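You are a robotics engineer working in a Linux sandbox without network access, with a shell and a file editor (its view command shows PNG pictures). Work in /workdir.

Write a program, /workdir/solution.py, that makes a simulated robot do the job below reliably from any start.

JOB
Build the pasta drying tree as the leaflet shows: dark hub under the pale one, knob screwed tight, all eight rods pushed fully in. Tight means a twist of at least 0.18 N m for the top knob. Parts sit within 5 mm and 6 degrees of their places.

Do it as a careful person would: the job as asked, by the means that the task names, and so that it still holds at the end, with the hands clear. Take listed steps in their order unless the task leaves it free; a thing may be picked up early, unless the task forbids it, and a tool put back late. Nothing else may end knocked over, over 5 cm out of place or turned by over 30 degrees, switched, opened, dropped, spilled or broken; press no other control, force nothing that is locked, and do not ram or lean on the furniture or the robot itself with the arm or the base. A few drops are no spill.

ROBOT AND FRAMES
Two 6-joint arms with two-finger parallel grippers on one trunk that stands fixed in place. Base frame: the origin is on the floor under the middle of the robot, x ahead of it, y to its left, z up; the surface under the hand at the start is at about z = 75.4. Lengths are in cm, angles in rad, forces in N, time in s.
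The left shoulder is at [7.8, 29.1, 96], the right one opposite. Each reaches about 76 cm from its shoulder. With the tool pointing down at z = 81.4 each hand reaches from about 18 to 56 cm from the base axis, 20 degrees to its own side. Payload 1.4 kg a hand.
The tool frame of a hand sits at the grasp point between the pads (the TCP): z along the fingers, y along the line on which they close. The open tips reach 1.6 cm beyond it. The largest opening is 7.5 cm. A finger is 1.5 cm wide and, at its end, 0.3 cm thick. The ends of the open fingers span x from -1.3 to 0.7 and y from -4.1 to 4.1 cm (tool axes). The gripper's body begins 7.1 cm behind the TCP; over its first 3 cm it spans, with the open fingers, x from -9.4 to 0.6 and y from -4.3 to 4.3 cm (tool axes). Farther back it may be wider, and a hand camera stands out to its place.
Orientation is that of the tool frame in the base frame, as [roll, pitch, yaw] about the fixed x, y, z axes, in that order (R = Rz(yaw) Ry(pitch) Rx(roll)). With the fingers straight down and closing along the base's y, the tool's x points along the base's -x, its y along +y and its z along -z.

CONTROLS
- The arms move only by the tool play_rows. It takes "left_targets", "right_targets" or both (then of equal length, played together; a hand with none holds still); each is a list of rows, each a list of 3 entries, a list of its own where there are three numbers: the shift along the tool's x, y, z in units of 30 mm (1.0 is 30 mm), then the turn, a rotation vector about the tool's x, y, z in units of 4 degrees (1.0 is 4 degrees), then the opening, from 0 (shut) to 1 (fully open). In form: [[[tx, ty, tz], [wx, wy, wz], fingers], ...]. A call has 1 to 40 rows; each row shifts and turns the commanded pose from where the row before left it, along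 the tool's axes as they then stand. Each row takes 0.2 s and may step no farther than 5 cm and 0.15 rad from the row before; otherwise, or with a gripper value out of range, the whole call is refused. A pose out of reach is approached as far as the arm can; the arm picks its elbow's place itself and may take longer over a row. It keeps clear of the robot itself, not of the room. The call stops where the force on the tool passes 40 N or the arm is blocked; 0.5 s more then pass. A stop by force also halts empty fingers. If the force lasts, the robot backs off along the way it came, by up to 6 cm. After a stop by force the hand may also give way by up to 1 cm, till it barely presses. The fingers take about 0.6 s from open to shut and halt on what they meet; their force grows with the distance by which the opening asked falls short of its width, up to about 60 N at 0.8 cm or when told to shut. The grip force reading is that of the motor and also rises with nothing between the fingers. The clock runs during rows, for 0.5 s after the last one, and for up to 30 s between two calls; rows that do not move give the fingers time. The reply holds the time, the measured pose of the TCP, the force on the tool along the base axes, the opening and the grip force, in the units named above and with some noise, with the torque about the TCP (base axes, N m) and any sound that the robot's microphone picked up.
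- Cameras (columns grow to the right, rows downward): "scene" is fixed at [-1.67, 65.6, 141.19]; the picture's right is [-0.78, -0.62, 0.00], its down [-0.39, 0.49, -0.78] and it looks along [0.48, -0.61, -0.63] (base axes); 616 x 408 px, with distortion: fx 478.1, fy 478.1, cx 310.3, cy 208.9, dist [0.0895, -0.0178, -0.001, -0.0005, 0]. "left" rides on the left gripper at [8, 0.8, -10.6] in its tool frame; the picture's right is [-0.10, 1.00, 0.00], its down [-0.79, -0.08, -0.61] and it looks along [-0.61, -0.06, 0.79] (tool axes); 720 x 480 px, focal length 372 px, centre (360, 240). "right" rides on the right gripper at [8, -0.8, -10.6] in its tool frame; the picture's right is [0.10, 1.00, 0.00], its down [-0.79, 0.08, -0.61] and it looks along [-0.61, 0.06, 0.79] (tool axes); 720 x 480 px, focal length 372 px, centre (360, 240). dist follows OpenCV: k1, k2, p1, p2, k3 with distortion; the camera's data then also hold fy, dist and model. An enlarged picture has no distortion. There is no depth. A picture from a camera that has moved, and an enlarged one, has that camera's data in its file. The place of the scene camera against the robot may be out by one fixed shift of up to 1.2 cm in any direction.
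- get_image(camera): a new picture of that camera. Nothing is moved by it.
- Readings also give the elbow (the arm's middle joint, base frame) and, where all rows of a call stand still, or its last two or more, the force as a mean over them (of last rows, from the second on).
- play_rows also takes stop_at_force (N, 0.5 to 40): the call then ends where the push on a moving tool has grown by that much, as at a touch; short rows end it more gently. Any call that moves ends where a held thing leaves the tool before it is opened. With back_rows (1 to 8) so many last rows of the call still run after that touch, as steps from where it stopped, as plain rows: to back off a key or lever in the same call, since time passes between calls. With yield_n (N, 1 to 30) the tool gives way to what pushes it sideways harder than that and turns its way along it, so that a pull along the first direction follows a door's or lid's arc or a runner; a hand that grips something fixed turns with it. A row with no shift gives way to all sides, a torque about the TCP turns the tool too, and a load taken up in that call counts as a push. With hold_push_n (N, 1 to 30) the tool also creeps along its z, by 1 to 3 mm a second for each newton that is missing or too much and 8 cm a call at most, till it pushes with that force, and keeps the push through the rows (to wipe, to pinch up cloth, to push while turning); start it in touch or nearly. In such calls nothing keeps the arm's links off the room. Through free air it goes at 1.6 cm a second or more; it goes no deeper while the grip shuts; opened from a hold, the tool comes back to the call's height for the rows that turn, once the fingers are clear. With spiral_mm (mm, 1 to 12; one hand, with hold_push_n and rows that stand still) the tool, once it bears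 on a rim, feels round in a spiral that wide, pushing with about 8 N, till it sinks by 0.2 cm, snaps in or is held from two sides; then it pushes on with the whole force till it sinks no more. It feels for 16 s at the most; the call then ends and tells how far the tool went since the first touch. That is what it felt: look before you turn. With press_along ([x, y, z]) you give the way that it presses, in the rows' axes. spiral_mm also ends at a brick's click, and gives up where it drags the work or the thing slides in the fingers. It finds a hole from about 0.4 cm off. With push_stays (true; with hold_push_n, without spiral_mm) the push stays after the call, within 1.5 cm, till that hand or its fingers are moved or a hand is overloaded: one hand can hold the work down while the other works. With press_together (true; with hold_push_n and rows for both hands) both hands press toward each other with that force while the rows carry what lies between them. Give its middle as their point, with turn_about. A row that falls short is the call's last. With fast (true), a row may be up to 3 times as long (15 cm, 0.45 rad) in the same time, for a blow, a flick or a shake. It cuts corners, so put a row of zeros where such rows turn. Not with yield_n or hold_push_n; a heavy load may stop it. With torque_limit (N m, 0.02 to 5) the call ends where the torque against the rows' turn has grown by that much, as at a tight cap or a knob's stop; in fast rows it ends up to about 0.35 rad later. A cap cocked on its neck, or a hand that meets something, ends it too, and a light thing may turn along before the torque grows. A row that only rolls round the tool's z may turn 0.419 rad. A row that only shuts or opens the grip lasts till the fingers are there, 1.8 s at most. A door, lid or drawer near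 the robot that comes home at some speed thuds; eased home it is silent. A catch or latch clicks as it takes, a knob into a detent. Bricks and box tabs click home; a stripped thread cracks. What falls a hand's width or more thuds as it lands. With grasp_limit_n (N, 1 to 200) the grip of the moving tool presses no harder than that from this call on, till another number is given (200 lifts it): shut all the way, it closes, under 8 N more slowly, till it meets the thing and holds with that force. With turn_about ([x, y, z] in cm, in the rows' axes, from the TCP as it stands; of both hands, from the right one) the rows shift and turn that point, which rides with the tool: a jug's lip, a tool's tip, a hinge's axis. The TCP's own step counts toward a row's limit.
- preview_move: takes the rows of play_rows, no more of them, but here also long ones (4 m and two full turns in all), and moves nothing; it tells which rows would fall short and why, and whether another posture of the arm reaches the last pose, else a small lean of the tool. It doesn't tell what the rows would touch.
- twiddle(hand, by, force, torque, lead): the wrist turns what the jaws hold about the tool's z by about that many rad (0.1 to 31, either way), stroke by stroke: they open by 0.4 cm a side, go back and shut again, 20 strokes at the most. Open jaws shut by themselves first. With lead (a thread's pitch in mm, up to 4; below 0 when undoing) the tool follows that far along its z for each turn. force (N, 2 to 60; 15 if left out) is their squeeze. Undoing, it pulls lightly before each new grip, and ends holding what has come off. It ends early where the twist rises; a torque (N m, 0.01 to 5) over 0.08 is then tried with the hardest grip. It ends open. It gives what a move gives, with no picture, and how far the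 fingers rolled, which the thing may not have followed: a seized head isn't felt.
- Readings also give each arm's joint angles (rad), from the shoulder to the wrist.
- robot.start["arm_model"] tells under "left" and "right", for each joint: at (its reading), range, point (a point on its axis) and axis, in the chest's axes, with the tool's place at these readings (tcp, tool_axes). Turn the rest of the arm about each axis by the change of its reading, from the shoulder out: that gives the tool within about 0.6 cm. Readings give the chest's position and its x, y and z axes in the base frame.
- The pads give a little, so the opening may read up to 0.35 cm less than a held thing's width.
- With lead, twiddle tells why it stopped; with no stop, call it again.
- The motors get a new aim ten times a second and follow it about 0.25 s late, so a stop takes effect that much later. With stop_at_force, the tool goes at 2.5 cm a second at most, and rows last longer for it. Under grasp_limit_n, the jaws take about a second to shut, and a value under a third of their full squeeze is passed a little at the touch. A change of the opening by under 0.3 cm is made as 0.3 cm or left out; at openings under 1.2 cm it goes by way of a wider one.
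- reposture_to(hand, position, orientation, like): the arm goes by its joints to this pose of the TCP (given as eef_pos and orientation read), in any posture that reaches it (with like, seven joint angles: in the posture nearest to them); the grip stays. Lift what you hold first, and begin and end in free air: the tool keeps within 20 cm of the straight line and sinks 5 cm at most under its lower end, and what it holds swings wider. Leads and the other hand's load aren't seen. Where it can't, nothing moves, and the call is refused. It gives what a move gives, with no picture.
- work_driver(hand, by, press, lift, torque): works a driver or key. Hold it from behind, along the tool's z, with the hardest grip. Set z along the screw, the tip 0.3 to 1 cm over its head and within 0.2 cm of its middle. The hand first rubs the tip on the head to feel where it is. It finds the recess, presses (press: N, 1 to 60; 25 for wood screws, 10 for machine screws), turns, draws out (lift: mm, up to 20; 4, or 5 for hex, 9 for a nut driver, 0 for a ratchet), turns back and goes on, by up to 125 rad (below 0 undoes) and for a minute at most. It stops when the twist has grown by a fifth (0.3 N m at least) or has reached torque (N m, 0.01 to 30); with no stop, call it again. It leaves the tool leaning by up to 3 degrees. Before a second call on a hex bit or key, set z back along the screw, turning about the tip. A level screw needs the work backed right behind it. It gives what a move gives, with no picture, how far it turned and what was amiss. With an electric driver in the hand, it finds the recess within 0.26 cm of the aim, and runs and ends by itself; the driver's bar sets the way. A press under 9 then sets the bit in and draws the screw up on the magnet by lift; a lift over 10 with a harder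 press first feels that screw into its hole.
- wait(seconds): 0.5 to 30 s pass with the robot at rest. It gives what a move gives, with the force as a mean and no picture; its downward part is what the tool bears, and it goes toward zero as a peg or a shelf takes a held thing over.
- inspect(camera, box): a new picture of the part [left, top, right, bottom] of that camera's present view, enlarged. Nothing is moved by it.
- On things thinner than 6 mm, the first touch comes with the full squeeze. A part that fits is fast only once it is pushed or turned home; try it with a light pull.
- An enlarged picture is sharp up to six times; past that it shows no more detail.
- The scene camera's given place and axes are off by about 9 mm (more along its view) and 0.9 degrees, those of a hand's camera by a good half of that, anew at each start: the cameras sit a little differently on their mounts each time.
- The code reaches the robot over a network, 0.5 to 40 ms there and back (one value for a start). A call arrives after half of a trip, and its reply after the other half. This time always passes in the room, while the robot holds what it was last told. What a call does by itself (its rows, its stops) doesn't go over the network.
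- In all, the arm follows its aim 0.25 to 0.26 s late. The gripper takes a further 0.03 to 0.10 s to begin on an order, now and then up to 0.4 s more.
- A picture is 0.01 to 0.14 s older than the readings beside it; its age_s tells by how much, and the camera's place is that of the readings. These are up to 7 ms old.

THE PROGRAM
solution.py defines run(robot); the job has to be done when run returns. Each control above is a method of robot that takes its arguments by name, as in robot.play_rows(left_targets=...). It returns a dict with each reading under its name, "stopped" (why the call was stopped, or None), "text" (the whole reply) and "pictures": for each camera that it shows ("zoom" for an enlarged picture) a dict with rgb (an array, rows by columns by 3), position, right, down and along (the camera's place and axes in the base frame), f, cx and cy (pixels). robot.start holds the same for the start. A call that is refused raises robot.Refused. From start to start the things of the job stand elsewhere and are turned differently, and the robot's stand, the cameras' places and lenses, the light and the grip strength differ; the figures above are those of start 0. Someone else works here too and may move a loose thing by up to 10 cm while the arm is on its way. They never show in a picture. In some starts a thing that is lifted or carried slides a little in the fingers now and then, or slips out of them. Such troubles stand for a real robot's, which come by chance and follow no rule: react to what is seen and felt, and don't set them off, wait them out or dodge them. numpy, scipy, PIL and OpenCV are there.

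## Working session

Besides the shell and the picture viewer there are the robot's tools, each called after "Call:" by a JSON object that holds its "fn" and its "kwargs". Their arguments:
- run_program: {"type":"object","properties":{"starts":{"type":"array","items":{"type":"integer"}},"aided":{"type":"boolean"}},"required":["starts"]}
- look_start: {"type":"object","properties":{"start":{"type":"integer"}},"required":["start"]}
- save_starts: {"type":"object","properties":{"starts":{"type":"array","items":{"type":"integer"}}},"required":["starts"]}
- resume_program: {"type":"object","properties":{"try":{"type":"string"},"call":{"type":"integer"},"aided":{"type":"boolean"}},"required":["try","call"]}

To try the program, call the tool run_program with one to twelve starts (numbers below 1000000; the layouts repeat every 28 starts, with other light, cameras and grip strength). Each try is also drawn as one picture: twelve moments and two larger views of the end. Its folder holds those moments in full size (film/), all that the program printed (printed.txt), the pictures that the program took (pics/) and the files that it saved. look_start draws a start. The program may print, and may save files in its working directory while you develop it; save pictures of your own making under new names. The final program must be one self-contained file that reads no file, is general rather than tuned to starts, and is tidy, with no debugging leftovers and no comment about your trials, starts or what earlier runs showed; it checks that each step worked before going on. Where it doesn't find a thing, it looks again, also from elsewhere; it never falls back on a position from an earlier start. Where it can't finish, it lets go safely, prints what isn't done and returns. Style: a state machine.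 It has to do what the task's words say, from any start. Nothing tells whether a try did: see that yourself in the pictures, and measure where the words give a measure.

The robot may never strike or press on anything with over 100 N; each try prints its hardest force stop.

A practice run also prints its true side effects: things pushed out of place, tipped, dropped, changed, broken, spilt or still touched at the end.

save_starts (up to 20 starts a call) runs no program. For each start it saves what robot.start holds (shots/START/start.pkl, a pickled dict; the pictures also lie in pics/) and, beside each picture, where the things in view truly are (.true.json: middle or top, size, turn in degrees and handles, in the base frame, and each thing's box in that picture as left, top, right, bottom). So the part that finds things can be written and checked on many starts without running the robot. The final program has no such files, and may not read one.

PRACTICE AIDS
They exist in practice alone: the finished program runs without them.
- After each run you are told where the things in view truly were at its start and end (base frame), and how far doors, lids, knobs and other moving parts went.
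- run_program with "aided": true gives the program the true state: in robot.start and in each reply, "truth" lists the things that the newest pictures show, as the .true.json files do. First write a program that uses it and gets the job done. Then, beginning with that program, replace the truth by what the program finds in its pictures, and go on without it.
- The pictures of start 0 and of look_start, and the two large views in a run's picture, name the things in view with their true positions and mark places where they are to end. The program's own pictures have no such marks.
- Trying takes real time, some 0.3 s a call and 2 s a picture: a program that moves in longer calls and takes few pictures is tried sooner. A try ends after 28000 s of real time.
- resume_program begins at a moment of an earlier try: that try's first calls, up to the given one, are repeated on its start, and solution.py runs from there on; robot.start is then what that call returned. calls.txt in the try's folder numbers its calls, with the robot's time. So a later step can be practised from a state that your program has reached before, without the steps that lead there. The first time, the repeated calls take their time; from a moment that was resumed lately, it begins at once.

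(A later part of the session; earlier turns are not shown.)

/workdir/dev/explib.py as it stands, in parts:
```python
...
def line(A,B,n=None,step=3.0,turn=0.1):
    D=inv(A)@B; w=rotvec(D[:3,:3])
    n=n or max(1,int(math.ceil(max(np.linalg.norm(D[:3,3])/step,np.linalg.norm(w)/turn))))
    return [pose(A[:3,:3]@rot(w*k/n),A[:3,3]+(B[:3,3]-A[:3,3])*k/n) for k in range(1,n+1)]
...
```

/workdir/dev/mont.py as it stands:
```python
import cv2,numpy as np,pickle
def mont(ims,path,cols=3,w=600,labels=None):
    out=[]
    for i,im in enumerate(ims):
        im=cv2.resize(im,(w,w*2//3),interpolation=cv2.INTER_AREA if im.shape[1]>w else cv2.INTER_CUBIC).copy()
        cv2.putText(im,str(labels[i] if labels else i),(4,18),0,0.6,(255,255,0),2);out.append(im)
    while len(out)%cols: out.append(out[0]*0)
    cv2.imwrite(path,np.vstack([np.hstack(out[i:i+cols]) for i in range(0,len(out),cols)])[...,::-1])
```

View /tmp/b.jpg

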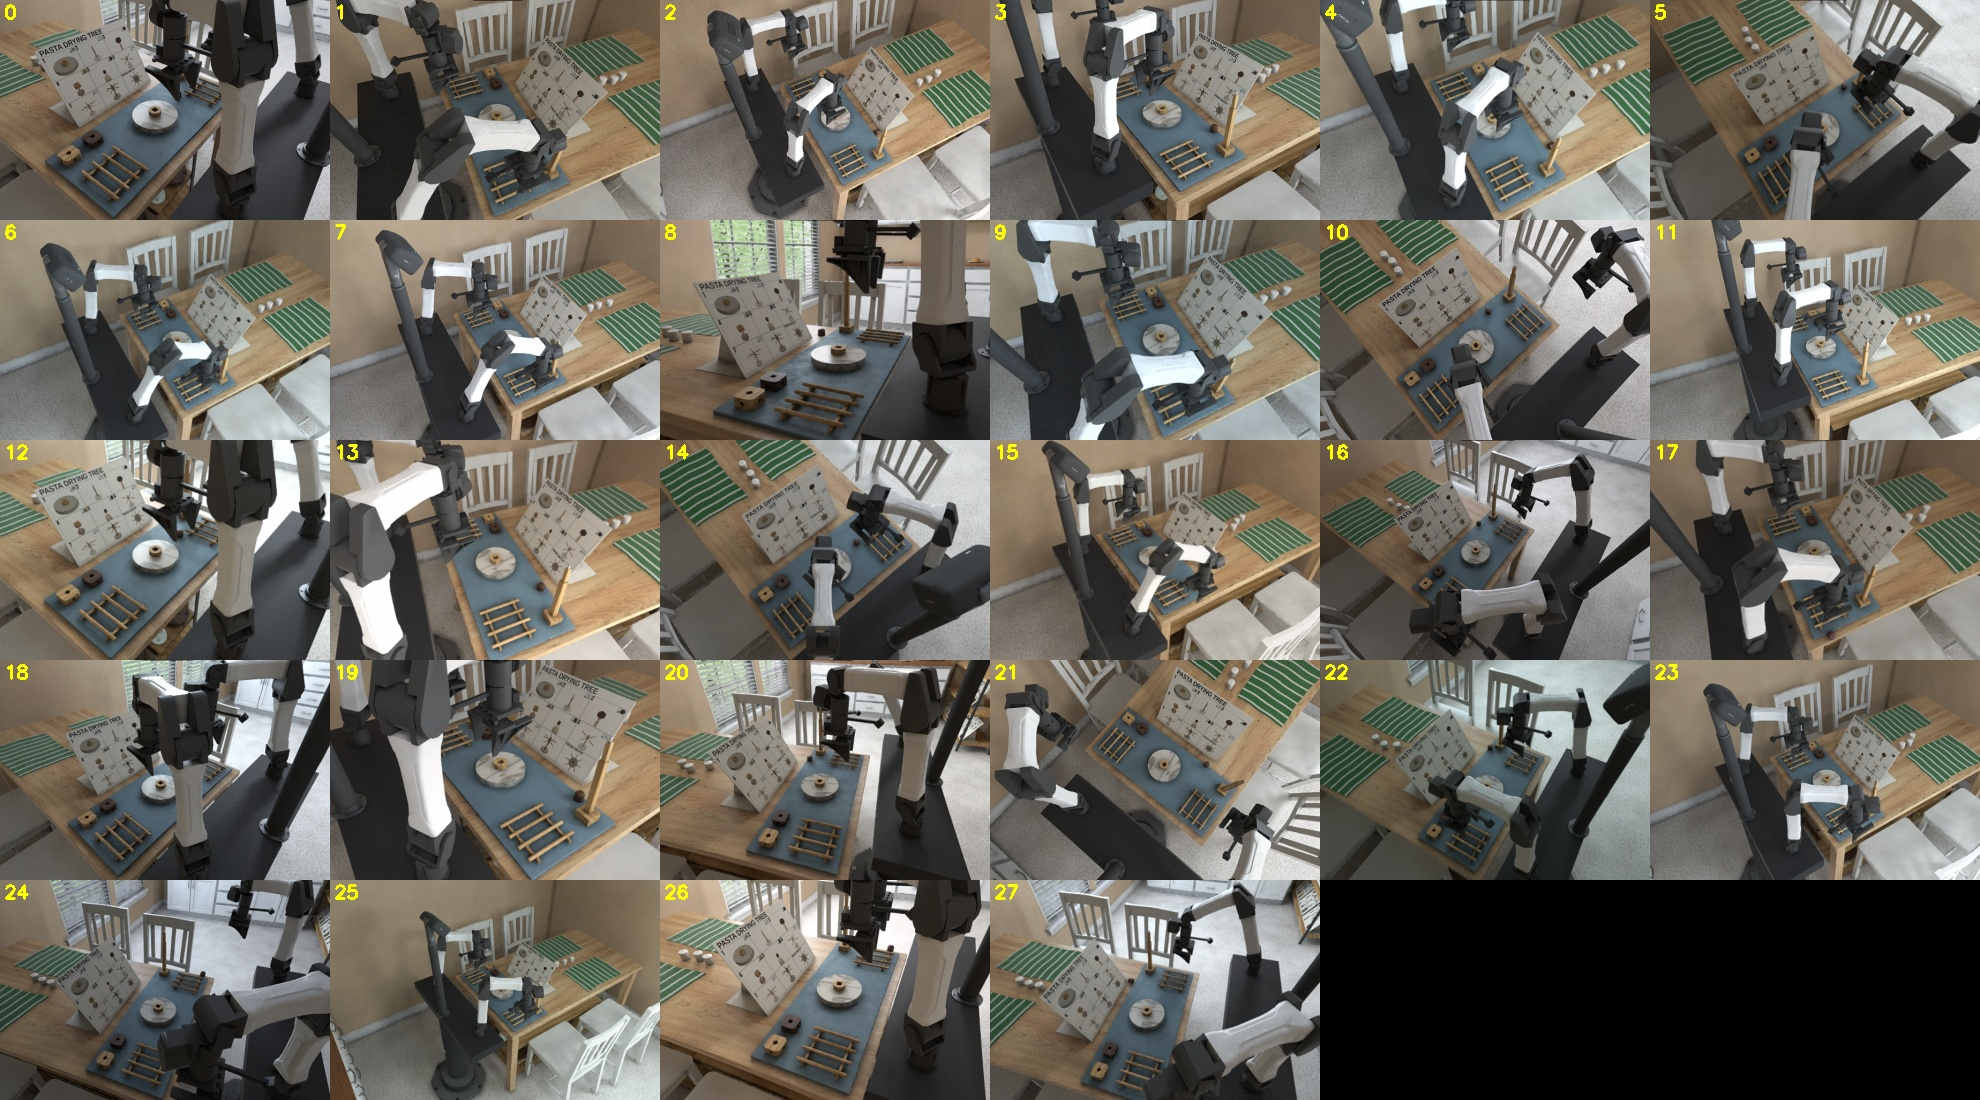

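```bash
cd /workdir; python3 - <<'E'
import json,glob,collections,pickle,sys,cv2,numpy as np
sys.path.insert(0,'dev')
from mont import mont
ims=[];lab=[]
for n in [2,4,8,11,17,21,24,25,26,27]:
    for f in glob.glob(f'shots/{n}/pics/*.true.json'):
        for t in json.load(open(f))['things']:
            if t['name']=='top knob':
                print(n,f[-16:],t)
                b=t['box'];im=cv2.imread(f.replace('.true.json','.png'))[...,::-1];cx,cy=(b[0]+b[2])//2,(b[1]+b[3])//2
                im=np.pad(im,((60,60),(60,60),(0,0)));ims.append(im[cy+20:cy+100,cx:cx+120]);lab.append(f'{n}{f[-16:-10]}')
mont(ims,'/tmp/b.jpg',cols=5,w=360,labels=lab)
s=pickle.load(open('shots/0/start.pkl','rb'));print(s.keys());print({k:v for k,v in s['pictures']['left'].items() if k!='rgb'});print({k:v for k,v in s['pictures']['scene'].items() if k!='rgb'});print(s['text'])
E
```

```text
2 _scene.true.json {'name': 'top knob', 'centre': [60.3, -26.6, 77.0], 'size': [3.2, 3.2, 3.2], 'yaw': -88.0, 'tilt': 88, 'foot_top_z': [74.8, 79.2], 'box': [399, 239, 412, 250]}
2 _right.true.json {'name': 'top knob', 'centre': [60.3, -26.6, 77.0], 'size': [3.2, 3.2, 3.2], 'yaw': -88.0, 'tilt': 88, 'foot_top_z': [74.8, 79.2], 'box': [278, 290, 301, 318]}
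2 0_left.true.json {'name': 'top knob', 'centre': [60.3, -26.6, 77.0], 'size': [3.2, 3.2, 3.2], 'yaw': -88.0, 'tilt': 88, 'foot_top_z': [74.8, 79.2], 'box': [0, 292, 11, 317]}
4 _scene.true.json {'name': 'top knob', 'centre': [56.0, -25.3, 77.0], 'size': [3.2, 3.2, 3.2], 'yaw': -91.0, 'tilt': 88, 'foot_top_z': [74.8, 79.2], 'box': [423, 262, 439, 278]}
4 _right.true.json {'name': 'top knob', 'centre': [56.0, -25.3, 77.0], 'size': [3.2, 3.2, 3.2], 'yaw': -91.0, 'tilt': 88, 'foot_top_z': [74.8, 79.2], 'box': [263, 254, 289, 285]}
4 0_left.true.json {'name': 'top knob', 'centre': [56.0, -25.3, 77.0], 'size': [3.2, 3.2, 3.2], 'yaw': -91.0, 'tilt': 88, 'foot_top_z': [74.8, 79.2], 'box': [0, 311, 29, 340]}
8 _scene.true.json {'name': 'top knob', 'centre': [56.4, -28.6, 77.0], 'size': [3.2, 3.2, 3.2], 'yaw': -89.0, 'tilt': 0, 'foot_top_z': [75.4, 78.6], 'box': [294, 201, 309, 216]}
8 _right.true.json {'name': 'top knob', 'centre': [56.4, -28.6, 77.0], 'size': [3.2, 3.2, 3.2], 'yaw': -89.0, 'tilt': 0, 'foot_top_z': [75.4, 78.6]}Traceback (most recent call last):
  File "<stdin>", line 10, in <module>
KeyError: 'box'
```

View /tmp/b.jpg

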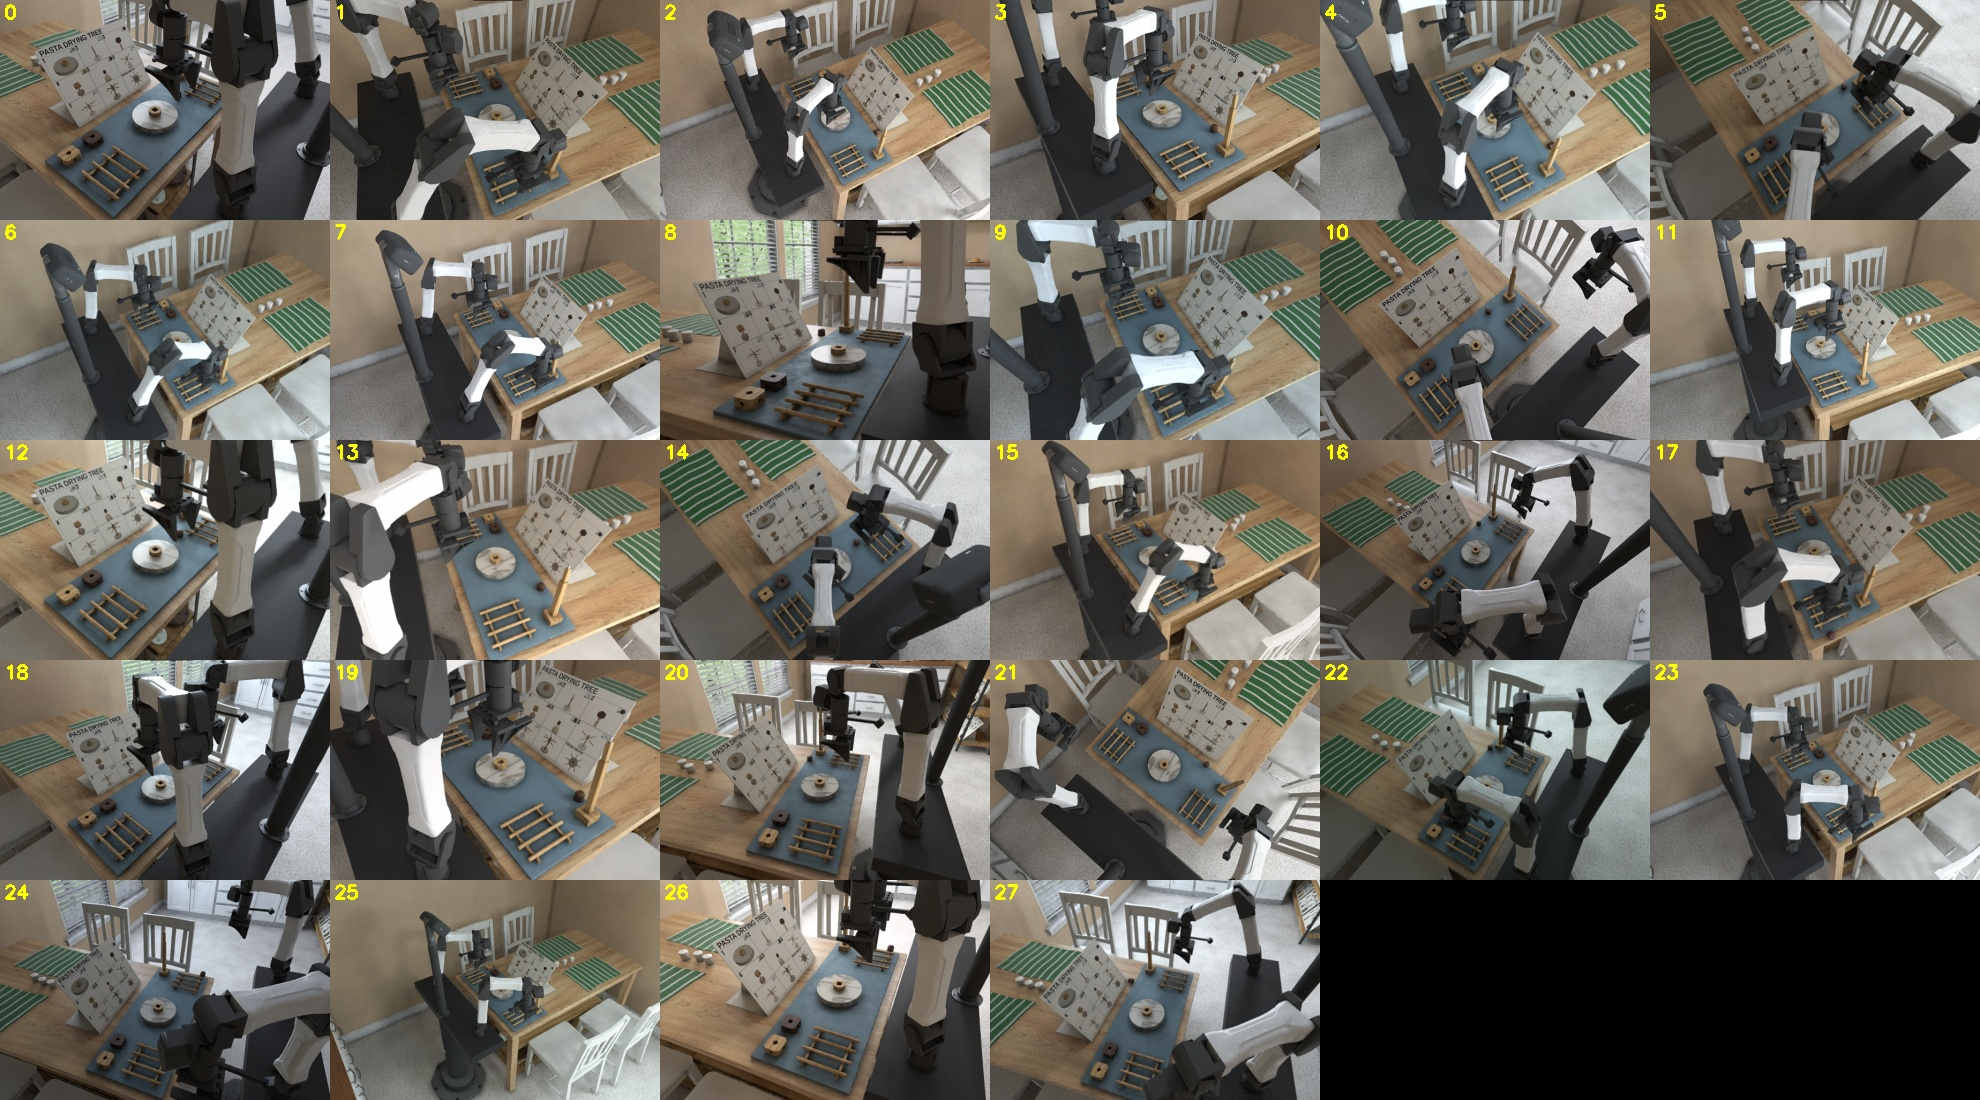

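```bash
cd /workdir; python3 - <<'E'
import json,glob,collections,pickle,sys,cv2,numpy as np
sys.path.insert(0,'dev')
from mont import mont
ims=[];lab=[]
for n in [2,4,17,24,25,26,27]:
    done=0
    for f in glob.glob(f'shots/{n}/pics/*.true.json'):
        for t in json.load(open(f))['things']:
            if t['name']=='top knob' and 'box' in t and 'left' not in f:
                if not done: print(n,t);done=1
                b=t['box'];im=cv2.imread(f.replace('.true.json','.png'))[...,::-1];cx,cy=(b[0]+b[2])//2,(b[1]+b[3])//2
                im=np.pad(im,((60,60),(60,60),(0,0)));ims.append(im[cy+20:cy+100,cx:cx+120]);lab.append(f'{n}{f[-16:-10]}')
mont(ims,'/tmp/b.jpg',cols=5,w=300,labels=lab)
s=pickle.load(open('shots/0/start.pkl','rb'));print(s.keys());print({k:v for k,v in s['pictures']['left'].items() if k!='rgb'});print({k:v for k,v in s['pictures']['scene'].items() if k!='rgb'})
E
```

```text
2 {'name': 'top knob', 'centre': [60.3, -26.6, 77.0], 'size': [3.2, 3.2, 3.2], 'yaw': -88.0, 'tilt': 88, 'foot_top_z': [74.8, 79.2], 'box': [399, 239, 412, 250]}
4 {'name': 'top knob', 'centre': [56.0, -25.3, 77.0], 'size': [3.2, 3.2, 3.2], 'yaw': -91.0, 'tilt': 88, 'foot_top_z': [74.8, 79.2], 'box': [423, 262, 439, 278]}
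17 {'name': 'top knob', 'centre': [32.9, -36.8, 77.5], 'size': [3.2, 3.2, 3.2], 'yaw': -19.0, 'tilt': 25, 'foot_top_z': [75.2, 79.9], 'box': [330, 354, 347, 372]}
24 {'name': 'top knob', 'centre': [44.7, -36.5, 77.6], 'size': [3.2, 3.2, 3.2], 'yaw': 131.0, 'tilt': 30, 'foot_top_z': [75.1, 80.1], 'box': [373, 169, 384, 180]}
25 {'name': 'top knob', 'centre': [49.5, -14.7, 78.2], 'size': [3.2, 3.2, 3.2], 'yaw': -159.0, 'tilt': 0, 'foot_top_z': [76.6, 79.8], 'box': [345, 224, 353, 229]}
26 {'name': 'top knob', 'centre': [25.8, -36.5, 77.6], 'size': [3.2, 3.2, 3.2], 'yaw': -113.0, 'tilt': 30, 'foot_top_z': [75.2, 80.0], 'box': [423, 120, 438, 134]}
27 {'name': 'top knob', 'centre': [70.4, -12.6, 77.0], 'size': [3.2, 3.2, 3.2], 'yaw': -86.0, 'tilt': 88, 'foot_top_z': [74.8, 79.2], 'box': [257, 181, 269, 192]}
dict_keys(['stopped', 'text', 'clock', 'left_eef_pos', 'left_orientation', 'left_ft_force', 'left_torque', 'left_finger_gap', 'left_gripper_force', 'left_joint angles', 'left_elbow', 'right_eef_pos', 'right_orientation', 'right_ft_force', 'right_torque', 'right_finger_gap', 'right_gripper_force', 'right_joint angles', 'right_elbow', 'chest position', 'chest axes', 'pictures', 'arm_model'])
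{'position': array([ 21.29,  17.12, 113.56]), 'right': array([ 0.0978,  0.9952, -0.0054]), 'down': array([ 0.7877, -0.0741,  0.6116]), 'along': array([ 0.6083, -0.064 , -0.7912]), 'f': 372.2, 'cx': 360.0, 'cy': 240.0, 'age_s': 0.015}
{'position': array([ -1.67,  65.6 , 141.19]), 'right': array([-0.7846, -0.62  ,  0.    ]), 'down': array([-0.3908,  0.4946, -0.7763]), 'along': array([ 0.4813, -0.6091, -0.6304]), 'f': 478.1, 'cx': 310.3, 'cy': 208.9, 'fy': 478.1, 'dist': array([ 0.0895, -0.0178, -0.001 , -0.0005,  0.    ]), 'model': 'radial', 'age_s': 0.053}
```

View /tmp/b.jpg

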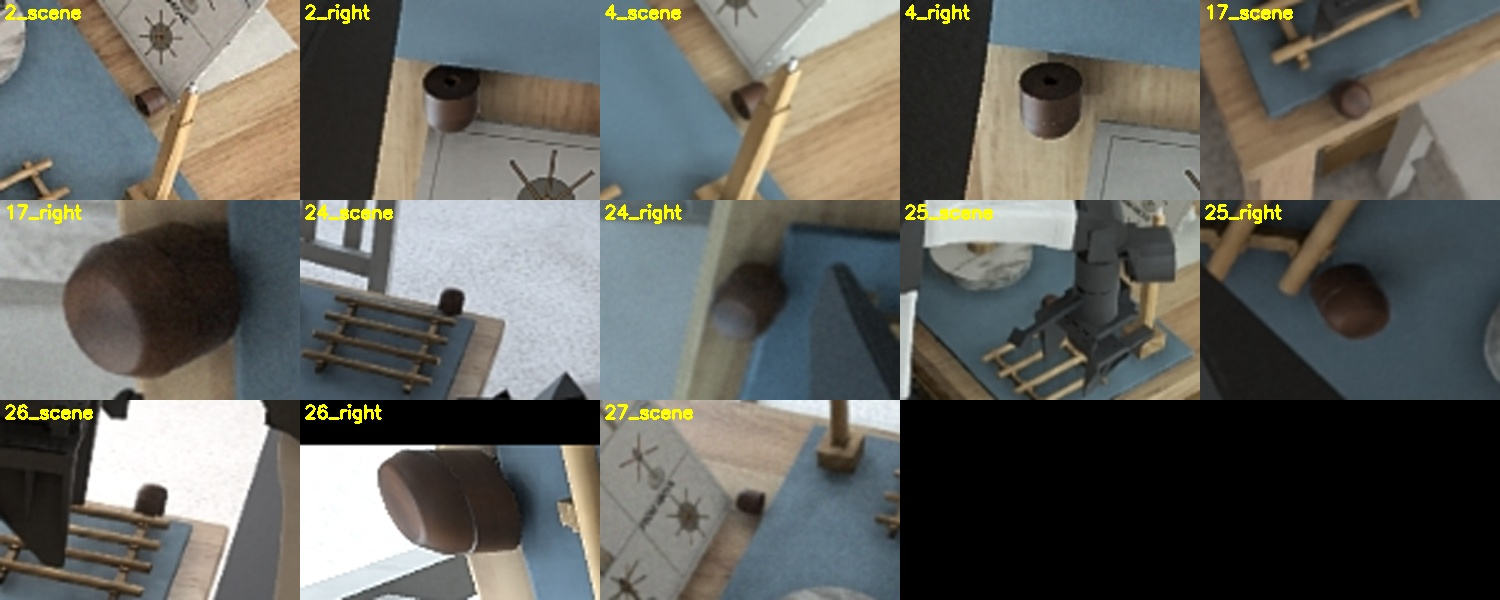

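```bash
mkdir -p /workdir/src; cd /workdir
cat > src/a_geom.py <<'E'
import functools
import itertools
import math

import cv2
import numpy as np
from scipy.linalg import block_diag
from scipy.spatial import ConvexHull
from scipy.spatial.transform import Rotation

# ---------------------------------------------------------------- geometry (cm, rad)

DEG = math.pi / 180
UP = np.array([0.0, 0.0, 1.0])


def rx(a):
    c, s = math.cos(a), math.sin(a)
    return np.array([[1, 0, 0], [0, c, -s], [0, s, c]])


def ry(a):
    c, s = math.cos(a), math.sin(a)
    return np.array([[c, 0, s], [0, 1, 0], [-s, 0, c]])


def rz(a):
    c, s = math.cos(a), math.sin(a)
    return np.array([[c, -s, 0], [s, c, 0], [0, 0, 1]])


def rot(v):
    return cv2.Rodrigues(np.array(v, float))[0]


def rotvec(R):
    return cv2.Rodrigues(np.array(R, float))[0][:, 0]


def skew(v):
    return np.array([[0, -v[2], v[1]], [v[2], 0, -v[0]], [-v[1], v[0], 0]])


def cross(a, b):
    return a[..., [1, 2, 0]] * b[..., [2, 0, 1]] - a[..., [2, 0, 1]] * b[..., [1, 2, 0]]


def norm(v):
    return np.sqrt(np.square(v).sum(-1))


def unit(v):
    return np.asarray(v, float) / max(norm(v), 1e-9)


def pose(R=None, p=(0, 0, 0)):
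    T = np.eye(4)
    if R is not None:
        T[:3, :3] = R
    T[:3, 3] = p
    return T


def shift(x=0.0, y=0.0, z=0.0):
    return pose(p=(x, y, z))


def moved(T, step):
    """T shifted along the base's axes."""
    return pose(T[:3, :3], T[:3, 3] + step)


def inv(T):
    return pose(T[:3, :3].T, -T[:3, :3].T @ T[:3, 3])


def apply(T, points):
    return np.asarray(points) @ T[:3, :3].T + T[:3, 3]


def nudge(T, d):
    """T shifted by d[:3] and turned by d[3:], both along its own axes."""
    return T @ pose(rot(d[3:]), d[:3])


def offset(A, B):
    """The nudge that takes A to B."""
    D = inv(A) @ B
    return np.concatenate([D[:3, 3], rotvec(D[:3, :3])])


def carry(T):
    """Turns a small nudge of a frame into the nudge of what is fixed to it at T."""
    C = np.zeros((6, 6))
    C[:3, :3] = C[3:, 3:] = T[:3, :3].T
    C[:3, 3:] = -T[:3, :3].T @ skew(T[:3, 3])
    return C


def spread(cm, degrees):
    return np.concatenate([np.ones(3) * cm, np.ones(3) * degrees * DEG])


def between(A, B, step=1.5, turn=4 * DEG):
    """Poses from just after A to B, on a straight line."""
    d = offset(A, B)
    n = max(1, math.ceil(max(norm(d[:3]) / step, norm(d[3:]) / turn)))
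    return [nudge(A, d * k / n) for k in range(1, n + 1)]


# ---------------------------------------------------------------- the arms' kinematics

SIDE = {"left": -1.0, "right": 1.0}
LOW = np.array([-2.58, -1.535, 0.035, -1.535, 0.035, -2.059])
HIGH = np.array([3.01, 2.059, 3.054, 1.535, 3.106, 2.059])
DOWN = np.diag([-1.0, 1.0, -1.0])
WRIST_TO_TCP = np.array([4.4, 0.0, 16.63])
UPPER, FORE, FORE_BEND = 26.4, math.hypot(24.5, 6.0), math.atan2(6.0, 24.5)
OPENING = 7.5


def aim(azimuth, tilt, roll=0.0):
    """Tool axes, in degrees: pointing down at tilt 0, level along the azimuth at tilt 90."""
    return rz(azimuth * DEG) @ ry(-tilt * DEG) @ DOWN @ rz(roll * DEG)


def chain(side, q):
    """The tool's pose, and a point on each joint's axis with that axis."""
    s = SIDE[side]
    Z = rz(s * q[0])
    foot = np.array([6.0, -30.0 * s, 96.0])
    shoulder = foot + 2.0 * Z[:, 0]
    elbow = shoulder + UPPER * (math.sin(q[1]) * Z[:, 0] + math.cos(q[1]) * UP)
    bend = q[1] + q[2] - FORE_BEND
    fore = elbow + FORE * (math.sin(bend) * Z[:, 0] + math.cos(bend) * UP)
    P = Z @ ry(q[1] + q[2] + q[3] - math.pi)
    wrist = fore - 7.4 * P[:, 2]
    R = P @ rx(-s * (q[4] - math.pi / 2)) @ DOWN @ rz(s * q[5])
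    points = np.array([foot, shoulder, elbow, fore, wrist, wrist])
    axes = np.array([s * UP, Z[:, 1], Z[:, 1], Z[:, 1], -s * P[:, 0], s * R[:, 2]])
    return pose(R, wrist + R @ WRIST_TO_TCP), points, axes


def fk(side, q):
    return chain(side, q)[0]


def jacobian(side, q):
    """The tool's nudge for a turn of each joint."""
    T, points, axes = chain(side, q)
    return np.vstack([(cross(axes, T[:3, 3] - points) @ T[:3, :3]).T, (axes @ T[:3, :3]).T])


def ik(side, T):
    s = SIDE[side]
    wrist = T[:3, 3] - T[:3, :3] @ WRIST_TO_TCP - (6.0, -30.0 * s, 96.0)
    azimuth = math.atan2(wrist[1], wrist[0])
    M = rz(-azimuth) @ T[:3, :3] @ DOWN
    bend = math.asin(max(-1.0, min(1.0, -M[1, 2])))
    pitch = math.atan2(M[0, 2], M[2, 2])
    roll = -math.atan2(M[1, 0], M[1, 1])
    u = math.hypot(wrist[0], wrist[1]) - 2.0 + 7.4 * math.sin(pitch)
    v = wrist[2] + 7.4 * math.cos(pitch)
    c = (u * u + v * v - UPPER ** 2 - FORE ** 2) / (2 * UPPER * FORE)
    if abs(c) > 1:
        return None
    e = math.acos(c)
    q2 = math.atan2(u, v) - math.atan2(FORE * math.sin(e), UPPER + FORE * c)
    q3 = e + FORE_BEND
    q4 = (pitch - q2 - q3) % (2 * math.pi) - math.pi
    return np.array([s * azimuth, q2, q3, q4, math.pi / 2 - s * bend, s * roll])


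def leeway(q):
    """How far a posture is from the joints' limits, a stretched elbow and a locked wrist."""
    return min((q - LOW).min(), (HIGH - q).min(), q[2] - FORE_BEND - 0.25, 1.3 - abs(q[4] - math.pi / 2))


def camera_mount(side):
    s = SIDE[side]
    along = unit([-0.609, 0.0595 * s, 0.791])
    right = np.array([0.0975 * s, 0.995, 0.0])
    right = unit(right - along * (along @ right))
    return pose(np.c_[right, cross(along, right), along], [7.96, -0.77 * s, -10.63])


E
sed -i 's/q4 = (pitch - q2 - q3) % (2 \* math.pi) - math.pi/q4 = (pitch - q2 - q3) % (2 * math.pi) - math.pi/' src/a_geom.py
python3 - <<'E'
import numpy as np,time
a={};b={};exec(open('/workdir/src/a_geom.py').read(),a);exec(open('/workdir/dev/kin.py').read(),b)
rng=np.random.default_rng(0);m=0;m2=0;m3=0
for i in range(300):
    q=np.array([0,.5,1.5,0,1.57,0])+rng.uniform(-.9,.9,6)
    for s in a['SIDE']:
        T=a['fk'](s,q);m=max(m,abs(T-b['fk'](s,q)).max());m2=max(m2,abs(a['ik'](s,T)-q).max())
        d=rng.normal(size=6)*1e-4;m3=max(m3,abs(a['offset'](T,a['fk'](s,q+d))-a['jacobian'](s,q)@d).max())
print(m,m2,m3)
t=time.time()
for i in range(1000): a['fk'](s,q)
print(time.time()-t);t=time.time()
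for i in range(1000): a['ik'](s,T)
print(time.time()-t)
E
```

```text
2.842170943040401e-14 3.141592653589795 4.392747937250201e-06
0.02610945701599121
0.007942914962768555
```

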